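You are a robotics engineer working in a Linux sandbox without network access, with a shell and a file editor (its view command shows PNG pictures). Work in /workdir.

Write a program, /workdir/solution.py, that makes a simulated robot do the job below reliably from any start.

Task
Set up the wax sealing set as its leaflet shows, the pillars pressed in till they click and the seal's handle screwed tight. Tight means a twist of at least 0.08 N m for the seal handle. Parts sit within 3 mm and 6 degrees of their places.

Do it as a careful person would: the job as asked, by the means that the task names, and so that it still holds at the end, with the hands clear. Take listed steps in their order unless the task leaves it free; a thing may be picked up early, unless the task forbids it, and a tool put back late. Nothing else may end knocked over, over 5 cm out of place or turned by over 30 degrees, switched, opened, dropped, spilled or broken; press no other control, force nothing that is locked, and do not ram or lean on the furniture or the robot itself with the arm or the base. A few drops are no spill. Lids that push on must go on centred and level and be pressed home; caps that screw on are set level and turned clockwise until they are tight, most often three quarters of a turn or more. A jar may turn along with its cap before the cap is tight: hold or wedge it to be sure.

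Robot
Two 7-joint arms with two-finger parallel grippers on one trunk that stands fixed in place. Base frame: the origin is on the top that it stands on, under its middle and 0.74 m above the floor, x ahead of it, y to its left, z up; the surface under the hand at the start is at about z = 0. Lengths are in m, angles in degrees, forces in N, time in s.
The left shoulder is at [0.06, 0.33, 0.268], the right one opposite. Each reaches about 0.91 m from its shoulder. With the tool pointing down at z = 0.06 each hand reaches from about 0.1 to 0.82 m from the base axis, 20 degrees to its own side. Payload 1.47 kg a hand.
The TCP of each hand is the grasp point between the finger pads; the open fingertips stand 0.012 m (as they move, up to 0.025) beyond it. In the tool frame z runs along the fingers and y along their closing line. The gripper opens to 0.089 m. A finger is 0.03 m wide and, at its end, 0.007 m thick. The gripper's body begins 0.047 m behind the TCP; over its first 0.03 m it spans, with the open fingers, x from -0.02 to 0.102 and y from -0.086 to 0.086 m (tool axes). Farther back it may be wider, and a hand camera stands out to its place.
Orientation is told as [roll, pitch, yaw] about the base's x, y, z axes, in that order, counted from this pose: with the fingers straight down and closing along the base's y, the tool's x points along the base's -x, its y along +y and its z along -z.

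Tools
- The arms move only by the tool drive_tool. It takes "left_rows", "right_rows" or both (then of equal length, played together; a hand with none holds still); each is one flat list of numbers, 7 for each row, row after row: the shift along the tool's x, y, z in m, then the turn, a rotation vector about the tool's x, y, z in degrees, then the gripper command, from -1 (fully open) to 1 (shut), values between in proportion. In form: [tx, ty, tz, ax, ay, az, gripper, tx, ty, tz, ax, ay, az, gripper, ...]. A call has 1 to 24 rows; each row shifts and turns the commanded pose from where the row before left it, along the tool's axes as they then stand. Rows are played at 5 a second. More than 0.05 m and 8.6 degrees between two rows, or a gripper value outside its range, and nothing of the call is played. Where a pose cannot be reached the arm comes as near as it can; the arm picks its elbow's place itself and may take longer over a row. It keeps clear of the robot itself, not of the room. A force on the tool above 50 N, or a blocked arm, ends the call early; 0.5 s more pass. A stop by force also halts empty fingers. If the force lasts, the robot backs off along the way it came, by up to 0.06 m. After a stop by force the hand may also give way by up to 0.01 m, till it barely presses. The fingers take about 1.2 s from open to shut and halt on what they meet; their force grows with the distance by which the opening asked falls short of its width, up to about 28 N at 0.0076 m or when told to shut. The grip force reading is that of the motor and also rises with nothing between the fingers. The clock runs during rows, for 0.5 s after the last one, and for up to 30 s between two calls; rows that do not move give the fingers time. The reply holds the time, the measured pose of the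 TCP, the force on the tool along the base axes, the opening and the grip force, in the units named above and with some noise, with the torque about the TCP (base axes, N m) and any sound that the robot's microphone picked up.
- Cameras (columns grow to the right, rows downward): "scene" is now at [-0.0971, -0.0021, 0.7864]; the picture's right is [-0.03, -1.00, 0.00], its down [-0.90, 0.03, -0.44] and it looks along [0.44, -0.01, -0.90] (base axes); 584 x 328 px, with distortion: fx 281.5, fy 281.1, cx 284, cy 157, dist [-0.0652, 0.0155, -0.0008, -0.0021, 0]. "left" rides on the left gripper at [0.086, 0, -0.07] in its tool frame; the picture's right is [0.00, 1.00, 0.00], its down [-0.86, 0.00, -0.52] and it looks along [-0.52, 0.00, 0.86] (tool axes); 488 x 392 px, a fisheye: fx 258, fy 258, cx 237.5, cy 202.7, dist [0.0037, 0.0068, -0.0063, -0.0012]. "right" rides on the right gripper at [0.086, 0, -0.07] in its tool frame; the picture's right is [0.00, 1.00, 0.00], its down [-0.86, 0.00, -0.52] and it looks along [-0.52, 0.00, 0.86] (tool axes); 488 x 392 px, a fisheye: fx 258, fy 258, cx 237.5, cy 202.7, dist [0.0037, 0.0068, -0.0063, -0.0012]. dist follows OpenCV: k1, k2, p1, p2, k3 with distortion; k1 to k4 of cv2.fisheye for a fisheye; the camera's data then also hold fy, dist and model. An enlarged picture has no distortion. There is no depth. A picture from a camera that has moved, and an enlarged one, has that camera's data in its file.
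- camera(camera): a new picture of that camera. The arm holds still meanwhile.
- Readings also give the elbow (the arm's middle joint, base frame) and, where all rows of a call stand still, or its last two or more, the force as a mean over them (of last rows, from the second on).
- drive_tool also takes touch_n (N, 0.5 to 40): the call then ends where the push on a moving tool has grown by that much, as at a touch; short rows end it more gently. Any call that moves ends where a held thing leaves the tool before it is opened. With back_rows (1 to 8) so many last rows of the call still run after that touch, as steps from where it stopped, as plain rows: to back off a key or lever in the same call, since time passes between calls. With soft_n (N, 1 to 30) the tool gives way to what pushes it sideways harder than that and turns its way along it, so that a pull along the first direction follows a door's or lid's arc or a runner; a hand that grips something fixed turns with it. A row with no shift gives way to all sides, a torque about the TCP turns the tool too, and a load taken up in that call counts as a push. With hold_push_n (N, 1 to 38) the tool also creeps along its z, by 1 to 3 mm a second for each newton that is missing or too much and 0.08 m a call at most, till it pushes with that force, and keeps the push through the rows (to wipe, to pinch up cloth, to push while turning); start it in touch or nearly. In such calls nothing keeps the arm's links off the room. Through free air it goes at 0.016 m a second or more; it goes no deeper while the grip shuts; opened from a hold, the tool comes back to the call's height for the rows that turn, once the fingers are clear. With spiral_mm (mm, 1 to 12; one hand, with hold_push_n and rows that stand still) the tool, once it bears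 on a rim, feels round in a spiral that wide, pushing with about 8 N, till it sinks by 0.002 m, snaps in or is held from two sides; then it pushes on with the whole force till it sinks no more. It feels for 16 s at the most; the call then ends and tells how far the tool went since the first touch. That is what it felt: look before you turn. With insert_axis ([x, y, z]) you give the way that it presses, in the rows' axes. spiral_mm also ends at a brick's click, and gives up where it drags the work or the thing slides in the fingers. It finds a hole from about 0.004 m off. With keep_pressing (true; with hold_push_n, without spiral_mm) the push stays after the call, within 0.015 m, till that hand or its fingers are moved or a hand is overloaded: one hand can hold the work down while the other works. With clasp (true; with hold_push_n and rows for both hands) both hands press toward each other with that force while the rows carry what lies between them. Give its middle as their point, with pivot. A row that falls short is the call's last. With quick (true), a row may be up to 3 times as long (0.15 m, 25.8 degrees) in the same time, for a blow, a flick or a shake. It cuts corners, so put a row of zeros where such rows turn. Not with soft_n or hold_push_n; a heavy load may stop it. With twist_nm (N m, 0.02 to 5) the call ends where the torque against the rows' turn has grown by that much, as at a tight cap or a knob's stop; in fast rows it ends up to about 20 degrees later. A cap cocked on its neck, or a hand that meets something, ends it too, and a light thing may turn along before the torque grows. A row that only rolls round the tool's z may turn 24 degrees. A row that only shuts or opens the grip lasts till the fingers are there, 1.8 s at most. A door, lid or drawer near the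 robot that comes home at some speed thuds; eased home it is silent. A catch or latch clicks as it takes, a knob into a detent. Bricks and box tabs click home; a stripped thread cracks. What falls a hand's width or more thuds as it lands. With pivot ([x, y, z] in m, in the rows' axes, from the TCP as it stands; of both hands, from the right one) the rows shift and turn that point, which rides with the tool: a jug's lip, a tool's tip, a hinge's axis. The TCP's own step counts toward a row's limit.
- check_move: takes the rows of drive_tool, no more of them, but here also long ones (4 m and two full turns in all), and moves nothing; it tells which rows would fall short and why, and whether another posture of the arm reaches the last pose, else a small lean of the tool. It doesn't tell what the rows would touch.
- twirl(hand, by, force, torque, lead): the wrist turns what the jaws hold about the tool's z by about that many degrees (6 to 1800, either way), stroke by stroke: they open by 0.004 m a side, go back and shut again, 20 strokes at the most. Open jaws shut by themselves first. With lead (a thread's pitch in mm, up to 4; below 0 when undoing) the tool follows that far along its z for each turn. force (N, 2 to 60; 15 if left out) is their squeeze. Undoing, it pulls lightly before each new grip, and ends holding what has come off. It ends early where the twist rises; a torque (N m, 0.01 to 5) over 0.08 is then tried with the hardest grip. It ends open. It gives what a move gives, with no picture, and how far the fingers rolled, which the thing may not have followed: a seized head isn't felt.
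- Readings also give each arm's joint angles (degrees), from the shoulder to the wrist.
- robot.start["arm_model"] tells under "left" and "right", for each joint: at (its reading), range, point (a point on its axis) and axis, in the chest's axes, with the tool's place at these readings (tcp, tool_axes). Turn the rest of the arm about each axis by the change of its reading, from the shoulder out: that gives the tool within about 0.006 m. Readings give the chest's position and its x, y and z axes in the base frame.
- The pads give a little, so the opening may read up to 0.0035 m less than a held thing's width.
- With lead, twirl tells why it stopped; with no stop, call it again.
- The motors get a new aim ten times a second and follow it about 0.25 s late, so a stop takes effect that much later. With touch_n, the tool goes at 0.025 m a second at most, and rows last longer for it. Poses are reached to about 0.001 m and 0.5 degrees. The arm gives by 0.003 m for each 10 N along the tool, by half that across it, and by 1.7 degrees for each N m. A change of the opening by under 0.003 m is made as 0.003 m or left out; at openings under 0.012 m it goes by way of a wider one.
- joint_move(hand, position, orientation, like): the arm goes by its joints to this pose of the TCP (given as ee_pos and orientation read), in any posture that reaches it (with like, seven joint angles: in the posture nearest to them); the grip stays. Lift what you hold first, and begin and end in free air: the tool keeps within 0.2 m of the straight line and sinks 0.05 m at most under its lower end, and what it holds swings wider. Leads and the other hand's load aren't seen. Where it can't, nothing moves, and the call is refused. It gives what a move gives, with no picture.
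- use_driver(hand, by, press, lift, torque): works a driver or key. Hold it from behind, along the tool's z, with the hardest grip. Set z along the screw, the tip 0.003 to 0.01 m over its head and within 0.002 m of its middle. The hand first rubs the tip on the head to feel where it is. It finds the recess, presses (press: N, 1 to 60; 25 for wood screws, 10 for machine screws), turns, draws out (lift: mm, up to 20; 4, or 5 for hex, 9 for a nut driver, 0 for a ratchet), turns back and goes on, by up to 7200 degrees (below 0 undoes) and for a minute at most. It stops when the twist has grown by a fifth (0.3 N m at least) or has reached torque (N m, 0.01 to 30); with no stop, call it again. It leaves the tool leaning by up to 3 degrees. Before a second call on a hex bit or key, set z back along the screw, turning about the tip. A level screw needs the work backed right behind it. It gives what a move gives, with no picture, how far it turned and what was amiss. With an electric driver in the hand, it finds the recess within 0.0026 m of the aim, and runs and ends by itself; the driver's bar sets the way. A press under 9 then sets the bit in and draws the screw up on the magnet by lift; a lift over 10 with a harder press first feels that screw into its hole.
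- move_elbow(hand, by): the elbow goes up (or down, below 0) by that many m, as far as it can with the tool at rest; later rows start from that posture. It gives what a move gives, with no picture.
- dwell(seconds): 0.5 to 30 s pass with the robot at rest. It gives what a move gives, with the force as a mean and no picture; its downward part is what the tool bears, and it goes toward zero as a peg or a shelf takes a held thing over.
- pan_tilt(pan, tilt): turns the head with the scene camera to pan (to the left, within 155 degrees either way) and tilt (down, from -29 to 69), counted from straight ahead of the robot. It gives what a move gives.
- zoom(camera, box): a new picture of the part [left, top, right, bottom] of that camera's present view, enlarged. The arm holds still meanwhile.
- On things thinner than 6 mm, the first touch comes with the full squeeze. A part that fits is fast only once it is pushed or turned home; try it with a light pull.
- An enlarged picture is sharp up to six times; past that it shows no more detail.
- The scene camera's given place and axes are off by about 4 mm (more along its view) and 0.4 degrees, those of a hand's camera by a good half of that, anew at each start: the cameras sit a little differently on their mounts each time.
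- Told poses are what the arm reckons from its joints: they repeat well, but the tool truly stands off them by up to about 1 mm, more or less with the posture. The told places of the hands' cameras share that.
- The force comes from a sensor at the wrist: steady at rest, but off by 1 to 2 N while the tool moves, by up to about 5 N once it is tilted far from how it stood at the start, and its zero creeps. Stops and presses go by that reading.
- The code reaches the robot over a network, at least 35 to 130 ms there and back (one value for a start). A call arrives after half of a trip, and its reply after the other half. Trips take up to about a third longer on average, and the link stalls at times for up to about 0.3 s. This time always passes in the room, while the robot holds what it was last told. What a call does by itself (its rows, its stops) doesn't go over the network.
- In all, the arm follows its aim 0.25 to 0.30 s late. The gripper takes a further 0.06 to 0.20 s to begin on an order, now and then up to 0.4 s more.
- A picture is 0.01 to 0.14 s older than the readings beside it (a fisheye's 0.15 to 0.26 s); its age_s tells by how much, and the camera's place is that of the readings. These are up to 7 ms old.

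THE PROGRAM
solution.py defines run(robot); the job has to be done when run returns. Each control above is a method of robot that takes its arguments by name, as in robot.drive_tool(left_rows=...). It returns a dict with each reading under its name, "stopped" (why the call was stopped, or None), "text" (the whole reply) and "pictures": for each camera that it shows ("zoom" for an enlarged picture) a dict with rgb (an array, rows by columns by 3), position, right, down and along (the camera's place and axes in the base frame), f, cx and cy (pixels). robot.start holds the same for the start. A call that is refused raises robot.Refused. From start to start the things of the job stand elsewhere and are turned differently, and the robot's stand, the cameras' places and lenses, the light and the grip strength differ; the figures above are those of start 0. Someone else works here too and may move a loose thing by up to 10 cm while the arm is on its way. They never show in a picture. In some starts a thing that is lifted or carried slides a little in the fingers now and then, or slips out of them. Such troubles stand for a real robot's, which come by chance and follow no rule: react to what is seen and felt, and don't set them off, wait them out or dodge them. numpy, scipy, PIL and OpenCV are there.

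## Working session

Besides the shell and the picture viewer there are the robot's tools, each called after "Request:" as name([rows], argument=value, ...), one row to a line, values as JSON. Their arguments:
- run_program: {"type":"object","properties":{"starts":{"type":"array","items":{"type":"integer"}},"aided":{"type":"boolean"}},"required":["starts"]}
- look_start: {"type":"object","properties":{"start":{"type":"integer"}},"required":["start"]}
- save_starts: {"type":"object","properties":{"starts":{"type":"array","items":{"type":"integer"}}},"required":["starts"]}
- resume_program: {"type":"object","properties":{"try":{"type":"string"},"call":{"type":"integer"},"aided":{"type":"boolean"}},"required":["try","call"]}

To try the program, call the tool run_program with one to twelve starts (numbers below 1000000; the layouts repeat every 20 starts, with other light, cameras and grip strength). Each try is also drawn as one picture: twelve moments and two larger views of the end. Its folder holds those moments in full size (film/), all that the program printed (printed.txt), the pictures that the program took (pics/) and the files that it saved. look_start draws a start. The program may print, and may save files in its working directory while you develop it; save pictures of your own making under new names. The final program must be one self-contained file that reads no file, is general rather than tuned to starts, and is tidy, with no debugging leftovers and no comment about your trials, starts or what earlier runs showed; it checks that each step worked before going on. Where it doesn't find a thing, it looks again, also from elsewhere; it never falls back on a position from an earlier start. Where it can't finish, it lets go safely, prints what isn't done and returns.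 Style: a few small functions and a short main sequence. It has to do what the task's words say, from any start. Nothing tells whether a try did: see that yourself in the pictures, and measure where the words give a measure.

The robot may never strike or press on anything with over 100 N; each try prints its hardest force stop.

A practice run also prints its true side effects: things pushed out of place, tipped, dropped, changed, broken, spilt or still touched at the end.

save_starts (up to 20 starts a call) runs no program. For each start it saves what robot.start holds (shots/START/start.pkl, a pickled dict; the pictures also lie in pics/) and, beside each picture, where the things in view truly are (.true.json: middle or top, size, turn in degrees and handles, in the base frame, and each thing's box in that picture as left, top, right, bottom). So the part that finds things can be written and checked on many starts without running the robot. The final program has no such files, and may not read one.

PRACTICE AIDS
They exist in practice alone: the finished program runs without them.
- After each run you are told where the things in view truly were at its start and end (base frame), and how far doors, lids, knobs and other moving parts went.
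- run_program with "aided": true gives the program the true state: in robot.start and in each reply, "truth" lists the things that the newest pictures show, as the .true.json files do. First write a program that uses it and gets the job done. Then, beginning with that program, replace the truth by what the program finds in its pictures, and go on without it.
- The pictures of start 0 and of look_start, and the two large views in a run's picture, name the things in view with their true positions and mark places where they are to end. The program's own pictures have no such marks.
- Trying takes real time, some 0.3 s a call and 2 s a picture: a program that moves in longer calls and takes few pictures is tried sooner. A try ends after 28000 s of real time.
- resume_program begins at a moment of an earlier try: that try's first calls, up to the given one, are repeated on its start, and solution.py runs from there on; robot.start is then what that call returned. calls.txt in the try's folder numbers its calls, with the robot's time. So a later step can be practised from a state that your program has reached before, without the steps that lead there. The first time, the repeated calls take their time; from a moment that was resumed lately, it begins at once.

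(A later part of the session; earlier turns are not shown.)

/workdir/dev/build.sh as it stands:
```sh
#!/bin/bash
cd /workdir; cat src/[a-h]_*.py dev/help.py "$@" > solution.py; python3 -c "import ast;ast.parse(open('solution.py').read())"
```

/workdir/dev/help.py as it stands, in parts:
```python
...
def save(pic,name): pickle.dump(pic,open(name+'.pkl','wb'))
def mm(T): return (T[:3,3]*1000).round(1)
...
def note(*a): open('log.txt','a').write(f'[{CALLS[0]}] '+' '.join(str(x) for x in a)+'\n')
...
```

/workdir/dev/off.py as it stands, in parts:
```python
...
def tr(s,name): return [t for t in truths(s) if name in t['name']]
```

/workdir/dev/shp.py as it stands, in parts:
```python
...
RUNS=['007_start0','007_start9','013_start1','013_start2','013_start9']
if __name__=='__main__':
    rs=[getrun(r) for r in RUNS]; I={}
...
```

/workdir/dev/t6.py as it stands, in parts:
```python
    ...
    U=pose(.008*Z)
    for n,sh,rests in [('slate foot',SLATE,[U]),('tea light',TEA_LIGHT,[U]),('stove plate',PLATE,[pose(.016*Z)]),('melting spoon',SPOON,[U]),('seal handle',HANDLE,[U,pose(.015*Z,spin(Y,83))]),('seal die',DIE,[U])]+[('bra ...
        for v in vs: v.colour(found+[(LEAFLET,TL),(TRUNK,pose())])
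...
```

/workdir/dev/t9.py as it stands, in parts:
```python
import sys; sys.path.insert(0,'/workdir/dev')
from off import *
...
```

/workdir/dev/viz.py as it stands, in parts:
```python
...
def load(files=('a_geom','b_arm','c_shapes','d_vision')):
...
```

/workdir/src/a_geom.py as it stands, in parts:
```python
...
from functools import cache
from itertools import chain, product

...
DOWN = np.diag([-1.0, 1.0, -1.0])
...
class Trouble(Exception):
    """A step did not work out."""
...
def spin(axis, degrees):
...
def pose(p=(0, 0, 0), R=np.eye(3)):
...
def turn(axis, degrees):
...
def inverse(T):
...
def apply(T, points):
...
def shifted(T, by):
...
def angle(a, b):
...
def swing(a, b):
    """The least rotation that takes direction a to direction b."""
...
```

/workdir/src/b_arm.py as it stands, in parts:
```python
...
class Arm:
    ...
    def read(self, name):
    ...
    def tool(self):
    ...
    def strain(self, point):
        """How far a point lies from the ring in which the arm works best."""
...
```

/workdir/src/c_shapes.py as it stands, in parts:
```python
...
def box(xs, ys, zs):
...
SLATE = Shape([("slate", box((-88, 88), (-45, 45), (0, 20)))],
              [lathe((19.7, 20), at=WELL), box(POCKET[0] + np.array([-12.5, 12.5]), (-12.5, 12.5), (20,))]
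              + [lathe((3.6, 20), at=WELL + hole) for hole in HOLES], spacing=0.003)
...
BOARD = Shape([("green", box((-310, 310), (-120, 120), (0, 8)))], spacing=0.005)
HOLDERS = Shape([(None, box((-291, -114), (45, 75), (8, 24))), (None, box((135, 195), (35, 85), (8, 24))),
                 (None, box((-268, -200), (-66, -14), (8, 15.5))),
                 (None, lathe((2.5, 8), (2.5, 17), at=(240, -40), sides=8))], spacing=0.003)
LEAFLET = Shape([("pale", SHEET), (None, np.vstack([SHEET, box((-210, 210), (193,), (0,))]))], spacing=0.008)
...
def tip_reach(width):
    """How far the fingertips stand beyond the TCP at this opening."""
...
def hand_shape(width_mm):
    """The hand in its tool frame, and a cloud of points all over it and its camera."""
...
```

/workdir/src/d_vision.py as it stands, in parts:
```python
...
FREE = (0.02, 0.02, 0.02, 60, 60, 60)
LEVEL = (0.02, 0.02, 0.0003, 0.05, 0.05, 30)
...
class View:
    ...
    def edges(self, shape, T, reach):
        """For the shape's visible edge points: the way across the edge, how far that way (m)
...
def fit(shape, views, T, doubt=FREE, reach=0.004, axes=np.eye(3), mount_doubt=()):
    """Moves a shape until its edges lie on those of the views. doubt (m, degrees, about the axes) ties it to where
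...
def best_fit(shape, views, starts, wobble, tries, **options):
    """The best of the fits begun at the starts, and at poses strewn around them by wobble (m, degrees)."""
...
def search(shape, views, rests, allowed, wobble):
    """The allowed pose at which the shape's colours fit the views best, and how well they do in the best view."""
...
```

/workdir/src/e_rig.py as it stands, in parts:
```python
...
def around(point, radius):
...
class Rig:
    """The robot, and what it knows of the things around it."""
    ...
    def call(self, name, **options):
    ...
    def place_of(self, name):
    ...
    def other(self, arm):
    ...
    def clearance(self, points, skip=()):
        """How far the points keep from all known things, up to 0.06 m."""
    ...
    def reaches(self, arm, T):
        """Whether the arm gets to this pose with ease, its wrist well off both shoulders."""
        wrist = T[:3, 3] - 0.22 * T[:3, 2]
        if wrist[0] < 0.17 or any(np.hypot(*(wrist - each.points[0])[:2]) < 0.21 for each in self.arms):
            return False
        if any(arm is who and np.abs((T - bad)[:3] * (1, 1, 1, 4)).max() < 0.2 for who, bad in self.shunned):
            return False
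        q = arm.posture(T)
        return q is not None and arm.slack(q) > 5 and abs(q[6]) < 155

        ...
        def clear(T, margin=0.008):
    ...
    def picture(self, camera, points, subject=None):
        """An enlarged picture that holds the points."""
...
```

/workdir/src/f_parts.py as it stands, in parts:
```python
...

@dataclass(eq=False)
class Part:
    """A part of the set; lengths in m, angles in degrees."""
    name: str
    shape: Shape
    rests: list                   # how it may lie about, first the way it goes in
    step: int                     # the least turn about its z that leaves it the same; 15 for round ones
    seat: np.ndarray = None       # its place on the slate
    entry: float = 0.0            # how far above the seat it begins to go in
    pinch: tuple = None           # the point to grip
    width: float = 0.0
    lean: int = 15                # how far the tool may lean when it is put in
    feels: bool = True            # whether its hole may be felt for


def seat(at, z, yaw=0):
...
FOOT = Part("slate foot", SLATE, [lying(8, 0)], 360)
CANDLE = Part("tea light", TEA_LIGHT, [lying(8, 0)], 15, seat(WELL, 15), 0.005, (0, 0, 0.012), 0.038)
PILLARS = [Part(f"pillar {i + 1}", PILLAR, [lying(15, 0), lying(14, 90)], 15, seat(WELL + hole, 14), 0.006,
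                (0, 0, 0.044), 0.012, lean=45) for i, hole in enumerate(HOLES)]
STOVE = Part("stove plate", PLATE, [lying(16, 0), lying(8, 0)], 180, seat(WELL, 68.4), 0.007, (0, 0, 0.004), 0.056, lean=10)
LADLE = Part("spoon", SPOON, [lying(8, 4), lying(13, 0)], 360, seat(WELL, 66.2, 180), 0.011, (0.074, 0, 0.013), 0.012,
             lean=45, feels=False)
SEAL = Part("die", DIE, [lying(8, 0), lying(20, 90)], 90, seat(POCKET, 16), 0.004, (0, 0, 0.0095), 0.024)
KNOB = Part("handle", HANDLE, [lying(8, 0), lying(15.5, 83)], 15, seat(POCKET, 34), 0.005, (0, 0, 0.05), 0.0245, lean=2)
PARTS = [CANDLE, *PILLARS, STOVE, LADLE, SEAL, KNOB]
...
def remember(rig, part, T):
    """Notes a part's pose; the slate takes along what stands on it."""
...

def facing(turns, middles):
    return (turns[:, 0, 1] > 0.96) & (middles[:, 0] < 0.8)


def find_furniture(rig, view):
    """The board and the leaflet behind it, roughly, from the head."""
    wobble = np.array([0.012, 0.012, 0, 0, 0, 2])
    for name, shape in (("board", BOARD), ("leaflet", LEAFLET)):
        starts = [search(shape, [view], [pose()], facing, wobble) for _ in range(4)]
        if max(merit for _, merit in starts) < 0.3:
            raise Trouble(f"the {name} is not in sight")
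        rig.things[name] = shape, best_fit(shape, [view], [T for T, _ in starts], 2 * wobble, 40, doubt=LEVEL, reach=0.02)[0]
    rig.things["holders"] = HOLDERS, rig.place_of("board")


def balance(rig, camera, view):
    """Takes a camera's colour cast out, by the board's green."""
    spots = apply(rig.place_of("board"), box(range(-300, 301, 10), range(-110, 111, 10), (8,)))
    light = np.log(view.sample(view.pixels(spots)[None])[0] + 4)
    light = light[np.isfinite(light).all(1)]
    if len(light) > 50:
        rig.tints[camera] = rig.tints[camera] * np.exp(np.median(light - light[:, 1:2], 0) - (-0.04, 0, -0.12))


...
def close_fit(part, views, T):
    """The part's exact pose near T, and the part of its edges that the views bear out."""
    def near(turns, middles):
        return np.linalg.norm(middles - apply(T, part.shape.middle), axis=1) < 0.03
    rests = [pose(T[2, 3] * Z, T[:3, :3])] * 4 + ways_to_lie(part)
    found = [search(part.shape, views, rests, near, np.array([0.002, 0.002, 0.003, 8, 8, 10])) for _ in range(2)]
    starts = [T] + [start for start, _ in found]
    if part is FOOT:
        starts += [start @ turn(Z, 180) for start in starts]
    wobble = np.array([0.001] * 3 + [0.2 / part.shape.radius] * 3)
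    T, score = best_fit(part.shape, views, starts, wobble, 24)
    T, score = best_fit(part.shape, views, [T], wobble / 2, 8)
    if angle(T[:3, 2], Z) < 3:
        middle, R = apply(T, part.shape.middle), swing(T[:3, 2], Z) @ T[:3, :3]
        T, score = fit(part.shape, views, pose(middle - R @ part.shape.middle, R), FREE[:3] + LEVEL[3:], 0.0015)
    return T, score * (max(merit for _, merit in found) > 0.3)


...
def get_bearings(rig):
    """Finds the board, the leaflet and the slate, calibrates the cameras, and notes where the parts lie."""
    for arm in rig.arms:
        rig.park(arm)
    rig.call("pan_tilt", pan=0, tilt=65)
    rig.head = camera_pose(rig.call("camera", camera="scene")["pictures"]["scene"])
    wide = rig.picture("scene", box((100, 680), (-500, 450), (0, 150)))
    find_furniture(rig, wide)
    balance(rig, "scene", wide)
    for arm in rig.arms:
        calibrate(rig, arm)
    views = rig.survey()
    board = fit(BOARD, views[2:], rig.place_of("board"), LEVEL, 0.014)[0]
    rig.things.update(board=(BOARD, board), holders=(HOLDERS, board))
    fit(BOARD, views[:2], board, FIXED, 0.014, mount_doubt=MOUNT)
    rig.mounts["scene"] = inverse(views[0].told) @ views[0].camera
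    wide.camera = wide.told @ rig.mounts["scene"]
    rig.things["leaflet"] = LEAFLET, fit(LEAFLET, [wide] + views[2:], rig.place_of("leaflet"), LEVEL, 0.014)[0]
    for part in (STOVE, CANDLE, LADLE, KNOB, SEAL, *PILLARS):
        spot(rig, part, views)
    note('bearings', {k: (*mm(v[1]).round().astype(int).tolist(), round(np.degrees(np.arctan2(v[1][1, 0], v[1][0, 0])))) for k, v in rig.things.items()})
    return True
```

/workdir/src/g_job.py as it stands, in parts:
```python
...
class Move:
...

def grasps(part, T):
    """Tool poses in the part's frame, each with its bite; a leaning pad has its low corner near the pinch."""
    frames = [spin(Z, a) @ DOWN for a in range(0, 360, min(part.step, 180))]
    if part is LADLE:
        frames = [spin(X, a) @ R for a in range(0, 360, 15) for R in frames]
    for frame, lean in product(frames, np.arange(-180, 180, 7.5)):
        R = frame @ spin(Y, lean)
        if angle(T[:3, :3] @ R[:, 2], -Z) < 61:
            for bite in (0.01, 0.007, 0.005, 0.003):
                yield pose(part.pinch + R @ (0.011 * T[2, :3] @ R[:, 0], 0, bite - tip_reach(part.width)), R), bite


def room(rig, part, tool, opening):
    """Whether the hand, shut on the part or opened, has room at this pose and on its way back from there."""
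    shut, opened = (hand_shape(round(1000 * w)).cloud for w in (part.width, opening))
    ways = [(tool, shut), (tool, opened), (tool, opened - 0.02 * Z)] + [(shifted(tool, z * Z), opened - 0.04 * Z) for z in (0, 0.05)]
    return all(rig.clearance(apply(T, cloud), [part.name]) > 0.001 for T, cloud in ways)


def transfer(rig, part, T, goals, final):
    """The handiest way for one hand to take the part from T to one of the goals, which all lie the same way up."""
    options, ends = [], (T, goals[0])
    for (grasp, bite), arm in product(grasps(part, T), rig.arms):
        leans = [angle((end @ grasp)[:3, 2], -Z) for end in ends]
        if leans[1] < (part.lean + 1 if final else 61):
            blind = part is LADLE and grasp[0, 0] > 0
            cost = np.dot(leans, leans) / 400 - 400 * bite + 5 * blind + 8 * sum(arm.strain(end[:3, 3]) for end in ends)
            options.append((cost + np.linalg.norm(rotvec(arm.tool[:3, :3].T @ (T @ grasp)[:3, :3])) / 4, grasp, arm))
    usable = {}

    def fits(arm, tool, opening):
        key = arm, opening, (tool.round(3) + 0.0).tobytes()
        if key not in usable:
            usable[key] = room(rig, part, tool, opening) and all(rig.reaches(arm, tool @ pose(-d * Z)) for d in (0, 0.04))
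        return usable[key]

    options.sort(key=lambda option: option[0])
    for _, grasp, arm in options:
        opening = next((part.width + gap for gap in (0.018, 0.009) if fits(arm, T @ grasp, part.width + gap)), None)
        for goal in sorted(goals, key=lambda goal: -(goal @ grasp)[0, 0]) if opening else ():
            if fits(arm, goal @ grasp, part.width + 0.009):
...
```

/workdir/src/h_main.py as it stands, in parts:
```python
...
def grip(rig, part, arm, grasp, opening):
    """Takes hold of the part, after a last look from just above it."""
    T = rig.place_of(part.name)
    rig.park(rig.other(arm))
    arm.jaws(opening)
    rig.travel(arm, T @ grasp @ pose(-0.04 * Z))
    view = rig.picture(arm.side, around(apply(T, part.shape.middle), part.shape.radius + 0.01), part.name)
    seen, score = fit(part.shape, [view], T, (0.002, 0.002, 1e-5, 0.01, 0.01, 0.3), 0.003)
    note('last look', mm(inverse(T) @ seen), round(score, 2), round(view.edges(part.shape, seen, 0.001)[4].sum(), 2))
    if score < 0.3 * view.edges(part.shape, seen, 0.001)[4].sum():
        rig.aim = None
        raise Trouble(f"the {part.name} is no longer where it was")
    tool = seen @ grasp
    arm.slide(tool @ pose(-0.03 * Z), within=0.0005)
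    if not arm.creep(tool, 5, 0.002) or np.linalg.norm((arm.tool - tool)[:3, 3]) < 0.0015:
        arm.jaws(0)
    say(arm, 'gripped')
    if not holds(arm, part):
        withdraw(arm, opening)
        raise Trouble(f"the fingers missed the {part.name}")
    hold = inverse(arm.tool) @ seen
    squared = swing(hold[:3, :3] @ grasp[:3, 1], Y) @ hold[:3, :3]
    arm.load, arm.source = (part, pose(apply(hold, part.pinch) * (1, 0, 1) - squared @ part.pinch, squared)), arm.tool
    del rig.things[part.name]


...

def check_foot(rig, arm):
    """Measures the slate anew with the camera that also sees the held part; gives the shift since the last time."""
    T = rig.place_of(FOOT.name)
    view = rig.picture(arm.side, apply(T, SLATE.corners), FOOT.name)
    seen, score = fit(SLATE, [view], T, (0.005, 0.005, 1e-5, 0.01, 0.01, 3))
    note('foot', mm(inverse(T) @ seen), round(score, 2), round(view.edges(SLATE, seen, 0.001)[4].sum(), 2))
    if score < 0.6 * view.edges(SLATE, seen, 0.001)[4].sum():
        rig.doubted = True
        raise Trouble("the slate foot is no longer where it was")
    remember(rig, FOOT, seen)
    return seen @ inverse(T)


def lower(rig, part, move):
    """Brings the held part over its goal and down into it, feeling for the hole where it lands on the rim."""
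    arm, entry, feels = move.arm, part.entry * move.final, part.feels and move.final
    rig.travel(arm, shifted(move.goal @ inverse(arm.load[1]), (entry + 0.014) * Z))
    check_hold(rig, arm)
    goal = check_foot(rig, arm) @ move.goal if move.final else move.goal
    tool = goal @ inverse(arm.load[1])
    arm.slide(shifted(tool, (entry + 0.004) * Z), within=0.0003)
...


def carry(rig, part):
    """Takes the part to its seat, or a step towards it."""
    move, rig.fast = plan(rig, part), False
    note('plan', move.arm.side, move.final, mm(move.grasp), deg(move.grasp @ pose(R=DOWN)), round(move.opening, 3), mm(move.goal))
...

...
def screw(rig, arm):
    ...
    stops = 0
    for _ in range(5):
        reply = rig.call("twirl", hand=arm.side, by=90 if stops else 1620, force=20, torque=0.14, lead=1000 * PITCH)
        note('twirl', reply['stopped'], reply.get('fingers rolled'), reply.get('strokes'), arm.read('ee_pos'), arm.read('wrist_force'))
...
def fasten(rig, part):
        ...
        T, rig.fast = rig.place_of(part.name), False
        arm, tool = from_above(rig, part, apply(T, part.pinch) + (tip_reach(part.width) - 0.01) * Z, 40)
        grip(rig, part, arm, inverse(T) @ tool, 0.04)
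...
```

```bash
cd /workdir; cat > dev/ed.py <<'EOF'
def sub(p,pairs):
    p='/workdir/src/'+p; s=open(p).read()
    for a,b in pairs:
        assert s.count(a)==1,(p,a,s.count(a))
        s=s.replace(a,b)
    open(p,'w').write(s)
def between(p,a,b,new):
    p='/workdir/src/'+p; s=open(p).read(); i=s.index(a); j=s.index(b,i) if b else len(s)
    open(p,'w').write(s[:i]+new+s[j:])
EOF
python3 - <<'EOF'
import sys; sys.path.insert(0,'/workdir/dev')
from ed import *
between('f_parts.py','def facing(','def balance(','''def find_furniture(rig, view):
    """The board by its colour, and the leaflet by its outline along the board's far side; roughly, from the head."""
    def facing(turns, middles):
        return (turns[:, 0, 1] > 0.96) & (middles[:, 0] < 0.8)
    wobble = np.array([0.012, 0.012, 0, 0, 0, 2])
    starts = [search(BOARD, [view], [pose()], facing, wobble)[0] for _ in range(4)]
    board, score = best_fit(BOARD, [view], starts, 2 * wobble, 40, doubt=LEVEL, reach=0.02)
    note('board', round(score, 2))
    if score < 0.25:
        raise Trouble("the board is not in sight")
    starts = [board @ pose(at) for at in box(range(-250, 251, 25), range(110, 270, 25), (0,))]
    leaflet = best_fit(LEAFLET, [view], starts, 0, 0, doubt=LEVEL, reach=0.02)[0]
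    rig.things.update(board=(BOARD, board), holders=(HOLDERS, board), leaflet=(LEAFLET, leaflet))


''')
sub('f_parts.py',[('rig.place_of("leaflet"), LEVEL, 0.014)','rig.place_of("leaflet"), LEVEL, 0.02)'),
("    pinch: tuple = None           # the point to grip\n","    pinches: list = None          # points to grip, the best first\n"),
("0.005, (0, 0, 0.012), 0.038)","0.005, [(0, 0, 0.012)], 0.038)"),
("                (0, 0, 0.044), 0.012,","                [(0, 0, 0.044), (0, 0, 0.028)], 0.012,"),
("0.007, (0, 0, 0.004), 0.056, lean=10)","0.007,\n             [(0, 0, 0.004)], 0.056)"),
("0.011, (0.074, 0, 0.013), 0.012,\n             lean=45","0.011,\n             [(x, 0, 0.013) for x in (0.072, 0.058, 0.088)], 0.012, lean=45"),
("0.004, (0, 0, 0.0095), 0.024)","0.004, [(0, 0, 0.0095)], 0.024)"),
("0.005, (0, 0, 0.05), 0.0245, lean=2)","0.005, [(0, 0, 0.05)], 0.0245, lean=2)"),
('''    if angle(T[:3, 2], Z) < 3:
        middle, R = apply(T, part.shape.middle), swing(T[:3, 2], Z) @ T[:3, :3]
        T, score = fit(part.shape, views, pose(middle - R @ part.shape.middle, R), FREE[:3] + LEVEL[3:], 0.0015)
''','''    tilt = angle(T[:3, 2], Z)
    if tilt < 8:
        middle, R = apply(T, part.shape.middle), swing(T[:3, 2], Z) @ T[:3, :3]
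        level = fit(part.shape, views, pose(middle - R @ part.shape.middle, R), FREE[:3] + LEVEL[3:], 0.0015)
        note('level', round(tilt, 1), round(score, 2), round(level[1], 2))
        T, score = level if tilt < 2.5 or level[1] > score - 0.06 else (T, score)
'''),
])
sub('e_rig.py',[('''        if wrist[0] < 0.17 or any(np.hypot(*(wrist - each.points[0])[:2]) < 0.21 for each in self.arms):
''','''        own, other = (np.hypot(*(wrist - each.points[0])[:2]) for each in (arm, self.other(arm)))
        if wrist[0] < 0.17 or own < 0.21 or other < 0.18:
''')])
sub('h_main.py',[
('''    arm.load, arm.source = (part, pose(apply(hold, part.pinch) * (1, 0, 1) - squared @ part.pinch, squared)), arm.tool
''','''    pinch = apply(grasp, 0.018 * Z)
    arm.load, arm.source = (part, pose(apply(hold, pinch) * (1, 0, 1) - squared @ pinch, squared)), arm.tool
'''),
("apply(T, part.pinch) + (tip","apply(T, part.pinches[0]) + (tip"),
("    for _ in range(5):\n        reply = rig.call(\"twirl\", hand=arm.side, by=90 if stops else 1620,","    for _ in range(5):\n        reply = rig.call(\"twirl\", hand=arm.side, by=90 if stops else 900,"),
("move, rig.fast = plan(rig, part), False","move, rig.fast = Planner(rig, part).plan(), False"),
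("goal = check_foot(rig, arm) @ move.goal if","goal = check_base(rig, arm, STOVE if part is LADLE else FOOT) @ move.goal if"),
])
between('h_main.py','def check_foot(','def lower(','''def check_base(rig, arm, base):
    """Measures what takes the held part with the camera that also sees that part; gives its shift since the last time."""
    T = rig.place_of(base.name)
    view = rig.picture(arm.side, apply(T, base.shape.corners), base.name)
    seen, score = fit(base.shape, [view], T, (0.005, 0.005, 1e-5, 0.01, 0.01, 3))
    in_sight = view.edges(base.shape, seen, 0.001)[4].sum()
    note('base', mm(inverse(T) @ seen), round(score, 2), round(in_sight, 2))
    if in_sight < 0.25:
        return pose()
    if score < 0.45 * in_sight:
        rig.doubted = True
        raise Trouble(f"the {base.name} is no longer where it was")
    remember(rig, FOOT, seen @ inverse(T) @ rig.place_of(FOOT.name))
    return seen @ inverse(T)


''')
between('g_job.py','def grasps(',None,'''def grasps(part, T):
    """Tool poses in the part's frame, each with how poor a hold it gives; a leaning pad has its low corner near the pinch."""
    frames = [spin(Z, a) @ DOWN for a in range(0, 360, min(part.step, 180))]
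    if part is LADLE:
        frames = [spin(X, a) @ R for a in range(0, 360, 10) for R in frames]
    for frame, lean in product(frames, np.arange(-180, 180, 7.5)):
        R = frame @ spin(Y, lean)
        if -T[2, :3] @ R[:, 2] > np.cos(np.radians(STEEPEST)):
            for (rank, pinch), bite in product(enumerate(part.pinches), (0.01, 0.007, 0.005, 0.003, 0.0015)):
                flaw = 2 * rank + 0.012 / bite + 5 * (part is LADLE and R[0, 0] > 0)
                yield pose(pinch + R @ (0.011 * T[2, :3] @ R[:, 0], 0, bite - tip_reach(part.width)), R), flaw


def free_spots(rig, part):
    """Points on the board with room around them for the part and the fingers, the handiest first."""
    reach = 0.085 if part in (LADLE, STOVE) else 0.06

    def cost(point):
        free = rig.clearance(around(point + 0.01 * Z, reach / 2), [part.name, "board", "table"]) + reach / 2
        near = min(np.hypot(*(point - arm.points[0])[:2]) for arm in rig.arms)
        return 30 * max(0, reach - free) + 4 * max(0, 0.3 - near) + abs(point[0] - 0.29) + 0.3 * abs(point[1])

    chosen = []
    for point in sorted(apply(rig.place_of("board"), box(range(-270, 271, 15), range(-90, 91, 15), (8,))), key=cost):
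        if len(chosen) < 6 and all(np.linalg.norm(point - earlier) > 0.05 for earlier in chosen):
            chosen.append(point)
    return chosen


class Planner:
    """Finds grips and stopovers that get a part to its seat."""

    def __init__(self, rig, part):
        self.rig, self.part, self.known = rig, part, {}

    def fits(self, arm, tool, gap):
        """Whether the arm gets to this pose, and the hand has room there, shut or opened by the gap, and on its way back."""
        key = arm, gap, (tool.round(3) + 0.0).tobytes()
        if key not in self.known:
            shut, opened = (hand_shape(round(1000 * (self.part.width + extra))).cloud for extra in (0, gap))
            ways = [(tool, shut), (tool, opened), (tool, opened - 0.02 * Z), (tool, opened - 0.04 * Z),
                    (shifted(tool, 0.05 * Z), opened - 0.04 * Z)]
            self.known[key] = (all(self.rig.clearance(apply(T, cloud), [self.part.name]) > 0.0008 for T, cloud in ways)
                               and all(self.rig.reaches(arm, tool @ pose(-back * Z)) for back in (0, 0.04)))
        return self.known[key]

    def transfers(self, T, goals, final):
        """Ways for one hand to take the part from T to one of the goals, which lie the same way up; the handiest first."""
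        options, ends = [], (T, goals[0])
        for (grasp, flaw), arm in product(grasps(self.part, T), self.rig.arms):
            leans = np.degrees(np.arccos(np.clip([-end[2] @ grasp[:, 2] for end in ends], -1, 1)))
            if leans[1] < (self.part.lean + 1 if final else STEEPEST):
                roll = 1 - arm.tool[:3, 0] @ (T @ grasp)[:3, 0]
                options.append((flaw + leans @ leans / 400 + 8 * sum(arm.strain(end[:3, 3]) for end in ends) + roll / 3, grasp, arm))
        for _, grasp, arm in sorted(options, key=lambda option: option[0]):
            gap = next((gap for gap in (0.018, 0.01, 0.006) if self.fits(arm, T @ grasp, gap)), None)
            for goal in sorted(goals, key=lambda goal: 3 * abs(goal[0, 2]) - (goal @ grasp)[0, 0]) if gap else ():
                if self.fits(arm, goal @ grasp, 0.009):
                    yield Move(arm, grasp, self.part.width + gap, goal, final)

    def stopovers(self, rest):
        """For each free spot, the poses in which the part can be set down there."""
        shape = self.part.shape
        centred = pose(-(rest[:3, :3] @ shape.middle) * (1, 1, 0) - (shape.corners @ rest[2, :3]).min() * Z, rest[:3, :3])
        for point in free_spots(self.rig, self.part):
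            poses = [pose(point, spin(Z, a)) @ centred for a in range(0, 360, 30)]
            poses = [T for T in poses if self.rig.clearance(apply(T, shape.points), [self.part.name, "board"]) > 0.004]
            yield from [poses] if poses else []

    def first_move(self, T, stops):
        """The first move of a way from T to the seat by so many stopovers, or None."""
        part = self.part
        if not stops:
            home = self.rig.place_of(FOOT.name) @ part.seat
            return next(self.transfers(T, [home @ turn(Z, a) for a in range(0, 360, part.step)], True), None)
        for rest in part.stopovers[stops - 1]:
            for goals in self.stopovers(rest):
                for move in islice(self.transfers(T, goals, False), 3):
                    if self.first_move(move.goal, stops - 1):
                        return move
        return None

    def plan(self):
        for stops in range(len(self.part.stopovers) + 1):
            move = self.first_move(self.rig.place_of(self.part.name), stops)
            if move:
                return move
        self.rig.shunned.clear()
        raise Trouble(f"the {self.part.name} can't be gripped where it lies")
''')
sub('g_job.py',[("@dataclass\nclass Move","STEEPEST = 61\n\n\n@dataclass\nclass Move"),
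("        for rest in part.stopovers[stops - 1]:\n","        for rest in part.rests[-1:] if part in PILLARS or stops == 2 else part.rests[:1]:\n"),
("for stops in range(len(self.part.stopovers) + 1):","for stops in range(3):")])
sub('a_geom.py',[("chain, product","chain, islice, product")])
EOF
dev/build.sh dev/none.py
cat > dev/t10.py <<'EOF'
import sys; sys.path.insert(0,'/workdir/dev')
from off import *
class Fake:
    def __init__(s,n): s.start=pickle.load(open(f'/workdir/shots/{n}/start.pkl','rb'))
NAMES={'tea light':'tea light','stove plate':'stove plate','spoon':'melting spoon','die':'seal die','handle':'seal handle'}
def world(s):
    g=Rig(Fake(s)); b,l,f=tr(s,'board')[0],tr(s,'leaflet')[0],tr(s,'slate')[0]
    B=pose((*b['centre'][:2],0),spin(Z,b['yaw']))
    g.things.update(board=(BOARD,B),holders=(HOLDERS,B),leaflet=(LEAFLET,pose((*l['centre'][:2],0),spin(Z,l['yaw']))@pose((0,-0.1,0))))
    g.things[FOOT.name]=SLATE,pose((*f['centre'][:2],0.008),spin(Z,f['yaw']))
    return g
def settle(g,part,c,R):
    T=pose(np.array(c)-R@part.shape.middle,R)
    return T
def candidates(g,part,t):
    """poses that agree with the told yaw and tilt, the one that penetrates least first"""
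    out=[]
    for a in range(0,360,10):
        for b in range(0,360,10):
            R=spin(Z,a)@spin(Y,t['tilt'])@spin(Z,b)
            if t['tilt'] and abs((np.degrees(np.arctan2(R[1,0],R[0,0]))-t['yaw']+180)%360-180)>6: continue
            if not t['tilt']: R=spin(Z,t['yaw'])
            T=settle(g,part,t['centre'],R); P=apply(T,part.shape.points[::3])
            lo,hi=t['foot_top_z']; size=np.array(t['size'])
            ext=np.abs(R[2])@size/2
            out.append((-min(g.clearance(P,[k for k in g.things if k not in('table','board')]),0)+0.3*abs(ext-(hi-lo)/2),T))
            if not t['tilt']: return [T]
    return [T for _,T in sorted(out,key=lambda o:o[0])]
def fill(g,s):
    for p in PARTS:
        t=tr(s,'pillar')[PILLARS.index(p)] if p in PILLARS else (tr(s,NAMES[p.name]) or [None])[0]
        if t is None: print(s,'no truth',p.name); continue
        remember(g,p,candidates(g,p,t)[0])
def chain_(g,p):
    out=[]
    for k in range(4):
        t0=time.time()
        try: m=Planner(g,p).plan()
        except Trouble: out.append(f'FAIL({time.time()-t0:.0f}s)'); break
        T=g.place_of(p.name)
        bite=[round(1000*((m.grasp[:3,3]-q)@m.grasp[:3,2]+tip_reach(p.width)),1) for q in p.pinches][0]
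        out.append(f"{m.arm.side[0]}{angle((T@m.grasp)[:3,2],-Z):.0f}/{angle((m.goal@m.grasp)[:3,2],-Z):.0f}b{bite:g}g{1000*(m.opening-p.width):.0f}"+(f'({time.time()-t0:.0f}s)' if time.time()-t0>2 else ''))
        remember(g,p,m.goal)
        if m.final: break
    remember(g,p,g.place_of(FOOT.name)@p.seat)
    return '>'.join(out)
if __name__=='__main__':
  for s in map(int,sys.argv[1:]):
    g=world(s); fill(g,s)
    print(s,' '.join(p.name[:2]+':'+chain_(g,p) for p in PARTS if p.name in g.things),flush=True)
EOF
(python3 dev/t10.py 0 1 2 3 4 5 6 7 8 9 > /tmp/a.txt 2>&1 & python3 dev/t10.py 10 11 12 13 14 15 16 17 18 19 > /tmp/b.txt 2>&1; wait); cat /tmp/a.txt /tmp/b.txt
```

```text
0 te:l0/0b5g18(2s) pi:l0/0b10g18 pi:l0/0b10g18 pi:l0/0b10g18 pi:l0/0b10g18 st:r0/0b10g18 sp:r4/7b5g18 di:l0/0b3g18 ha:l38/45b7g18>l0/0b10g18
1 te:l0/0b5g18(2s) pi:l0/0b10g18 pi:l0/0b10g18 pi:r0/0b10g18 pi:l0/0b10g18 st:r0/0b10g18 sp:r0/0b10g18 di:l23/23b3g18(3s)>l0/0b3g18 ha:r46/53b1.5g10(3s)>l0/0b10g18
2 te:l6/22b5g18(16s)>l0/0b5g18 pi:l0/0b10g18 pi:l0/0b10g18 pi:l0/0b10g18 pi:l0/0b10g18 st:r0/0b10g18 sp:r4/0b5g18 di:r37/15b1.5g6 ha:l1/1b10g18(8s)>r33/52b1.5g18(3s)>r0/0b10g18
3 te:l10/7b3g18(10s) pi:r0/0b10g18 pi:r0/0b10g18 pi:l0/0b10g18 pi:l0/0b10g18 st:r0/0b10g18 sp:r10/10b1.5g10(8s) di:l15/15b5g18(5s)>l7/7b1.5g18 ha:r38/45b7g18(18s)>r0/0b10g18
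4 te:l0/0b5g18 pi:l0/0b10g18 pi:l0/0b10g18 pi:l0/0b10g18 pi:l0/0b10g18 st:r0/0b10g18 sp:FAIL(53s) di:l0/0b3g18 ha:l9/22b7g18(4s)>r46/38b10g18>r0/0b10g18
5 te:r0/0b5g18 pi:l0/0b10g18 pi:l0/0b10g18 pi:l0/0b10g18 pi:l0/0b10g18 st:r0/0b10g18 sp:FAIL(49s) di:l0/0b3g18 ha:l38/45b7g18>l0/0b10g18
6 te:r0/0b5g18(2s) pi:l0/0b10g18 pi:l0/0b10g18 pi:l0/0b10g18 pi:l0/0b10g18 st:r0/0b10g18 sp:r5/7b10g18 di:r0/0b3g18 ha:l38/45b7g18>r0/0b10g18
7 te:l22/0b5g18(2s) pi:l0/0b10g18 pi:l0/0b10g18 pi:l0/0b10g18 pi:l0/0b10g18 st:r0/0b10g18 sp:r0/0b10g18 di:l15/15b5g18(3s)>r0/0b3g18 ha:l42/30b10g18>r0/0b10g18
8 te:l17/0b5g18(3s) pi:l0/0b10g18 pi:l0/0b10g18 pi:l0/0b10g18 pi:l0/0b10g18 st:l0/0b10g18 sp:r0/0b10g18 di:l3/23b1.5g18(3s)>r0/0b3g18 ha:r7/7b10g18(4s)>l38/45b7g18>r0/0b10g18
9 te:l16/30b5g18(21s)>l0/0b5g18(2s) pi:r0/0b10g18 pi:l0/0b10g18 pi:r0/0b10g18 pi:l0/0b10g18 st:r0/0b10g18 sp:r22/20b-0.3g10(16s)>l4/0b5g18 di:l15/15b5g18(3s)>r0/0b3g18 ha:r32/53b1.5g18(3s)>r0/0b10g18
10 te:l15/0b5g10(2s) pi:l0/0b10g18 pi:l0/0b10g18 pi:l0/0b10g18 pi:l0/0b10g18 st:l0/0b3g18 sp:r4/0b5g18 di:l0/0b3g18 ha:l38/45b7g18>r0/0b10g18
11 te:r0/0b5g18 pi:l0/0b10g18 pi:l0/0b10g18 pi:l0/0b10g18 pi:l0/0b10g18 st:r0/0b10g18 sp:r0/0b10g18 di:l15/15b5g18(3s)>l0/0b3g18 ha:r38/45b7g18>l0/0b10g18
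12 te:l0/0b5g18 pi:l0/0b10g18 pi:l0/0b10g18 pi:l0/0b10g18 pi:l0/0b10g18 st:r0/0b10g18 sp:r7/7b10g18 di:r37/7b1.5g18 ha:l38/45b7g18>r0/0b10g18
13 te:l0/0b5g18 pi:l0/0b10g18 pi:l0/0b10g18 pi:l0/0b10g18 pi:r0/0b10g18 st:FAIL(8s) sp:l0/0b10g18 di:l7/7b1.5g18(2s) ha:r23/60b3g10>r0/0b10g18
14 te:l0/0b5g18(2s) pi:l0/0b10g18 pi:l0/0b10g18 pi:l0/0b10g18 pi:l0/0b10g18 st:r0/0b10g18 sp:r4/0b5g18 di:l0/0b3g18 ha:r38/45b7g18>r0/0b10g18
15 te:r23/23b7g18(9s)>l0/0b5g18 pi:l0/0b10g18 pi:l0/0b10g18 pi:l0/0b10g18 pi:l0/0b10g18 st:r0/0b3g18 sp:r18/18b5g18 di:l0/0b3g18 ha:r46/38b7g18>l0/0b10g18
16 te:l16/0b5g18(3s) pi:r0/0b10g18 pi:r0/0b10g18 pi:r0/0b10g18 pi:r0/0b10g18 st:FAIL(2s) sp:r7/7b10g10 di:l15/15b5g18(3s)>l0/0b3g18 ha:r42/30b10g18>l0/0b10g18
17 te:l0/0b5g18 pi:l0/0b10g18 pi:l0/0b10g18 pi:l0/0b10g18 pi:l0/0b10g18 st:r0/0b10g18 sp:r4/0b5g18 di:r0/0b3g18 ha:r35/40b1.5g6(7s)>r46/38b10g18>r0/0b10g18
18 te:l21/0b5g18(2s) pi:l0/0b10g18 pi:l0/0b10g18 pi:l0/0b10g18 pi:l0/0b10g18 st:r0/0b10g18 sp:r5/0b5g10 di:r0/0b3g18 ha:l33/53b1.5g10(4s)>r0/0b10g18
19 te:l0/0b5g18 pi:r0/0b10g18 pi:r0/0b10g18 pi:l0/0b10g18 pi:l0/0b10g18 st:r0/0b10g18 sp:l17/20b-0.3g18(23s)>r3/7b5g18 di:l0/0b3g18 ha:l30/53b7g10>l0/0b10g18
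```

```bash
cd /workdir; python3 - <<'EOF'
import sys; sys.path.insert(0,'/workdir/dev')
from ed import *
between('g_job.py','def grasps(','def free_spots','''def grasps(part, T, bites):
    """Tool poses in the part's frame, each with how poor a hold it gives. The pinch lies by the bite
    within the pad's end and, where the pad leans, within its lower side."""
    frames = [spin(Z, a) @ DOWN for a in range(0, 360, min(part.step, 180))]
    if part is LADLE:
        frames = [spin(X, a) @ R for a in range(0, 360, 10) for R in frames]
    for frame, lean in product(frames, np.arange(-180, 180, 7.5)):
        R = frame @ spin(Y, lean)
        slope, _, down = T[2, :3] @ R
        if -down > np.cos(np.radians(STEEPEST)):
            for (rank, pinch), bite in product(enumerate(part.pinches), bites):
                offset = (0.0155 - max(bite, 0.004)) * np.clip(2 * slope, -1, 1), 0, bite - tip_reach(part.width)
                yield pose(pinch + R @ offset, R), 2 * rank + 0.012 / bite + 5 * (part is LADLE and R[0, 0] > 0)


''')
sub('g_job.py',[("in product(grasps(self.part, T), self.rig.arms)","in product(grasps(self.part, T, self.bites), self.rig.arms)"),
("for gap in (0.018, 0.01, 0.006) if","for gap in self.gaps if"),
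("        self.rig, self.part, self.known = rig, part, {}\n","        self.rig, self.part, self.known = rig, part, {}\n        self.bites, self.gaps = ROOMY\n"),
("STEEPEST = 61\n","STEEPEST = 61\nROOMY = (0.01, 0.007, 0.005, 0.003), (0.018, 0.01)      # bites, and how much wider than the part the fingers open\nTIGHT = (0.005, 0.003, 0.0015), (0.01, 0.006)\n"),
("        for stops in range(3):\n","        for (self.bites, self.gaps), stops in product((ROOMY, TIGHT), range(3)):\n"),
])
sub('f_parts.py',[("[(0, 0, 0.004)], 0.056)","[(0, 0, 0.004)], 0.056, lean=38)")])
EOF
dev/build.sh dev/none.py
python3 - <<'EOF'
import sys; sys.path.insert(0,'/workdir/dev')
from t10 import *
for s in (3,4,5,9,15,18,19):
    t=tr(s,'spoon')[0]; g=world(s); B=inverse(g.place_of('board')); print(s,t['centre'],t['yaw'],t['tilt'],t['foot_top_z'],'board frame',(1000*apply(B,t['centre'])).round(),'leaflet',S.mm(B@g.place_of('leaflet')))
from PIL import Image
o=Image.new('RGB',(1600,800))
for k,s in enumerate((3,4,5,19)):
    t=[t for t in json.load(open(f'/workdir/shots/{s}/pics/000_scene.true.json'))['things'] if 'spoon' in t['name']][0]; b=t['box']; cx,cy=(b[0]+b[2])//2,(b[1]+b[3])//2
    o.paste(Image.open(f'/workdir/shots/{s}/pics/000_scene.png').crop((cx-60,cy-30,cx+60,cy+30)).resize((800,400),Image.BICUBIC),(k%2*800,k//2*400))
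o.save('/tmp/a.png')
EOF
```

```text
3 [0.336, -0.219, 0.015] 72.0 4 [0.001, 0.029] board frame [195.  92.  15.] leaflet [ 90.2 159.1   0. ]
4 [0.392, -0.172, 0.015] 95.0 4 [0.001, 0.029] board frame [198.  98.  15.] leaflet [ 78.8 145.1   0. ]
5 [0.374, -0.134, 0.015] 170.0 4 [0.001, 0.03] board frame [210.  80.  15.] leaflet [ 13. 154.   0.]
9 [0.372, -0.319, 0.009] -93.0 43 [-0.016, 0.034] board frame [195. 128.   9.] leaflet [-36.7 175.    0. ]
15 [0.361, -0.111, 0.023] 15.0 0 [0.013, 0.033] board frame [132.  59.  23.] leaflet [ 14.6 165.8   0. ]
18 [0.364, -0.138, 0.015] -31.0 5 [0.0, 0.03] board frame [129.  81.  15.] leaflet [-69.1 166.8   0. ]
19 [0.326, -0.263, 0.024] 105.0 8 [0.006, 0.043] board frame [183.  33.  24.] leaflet [-52.5 171.    0. ]
```

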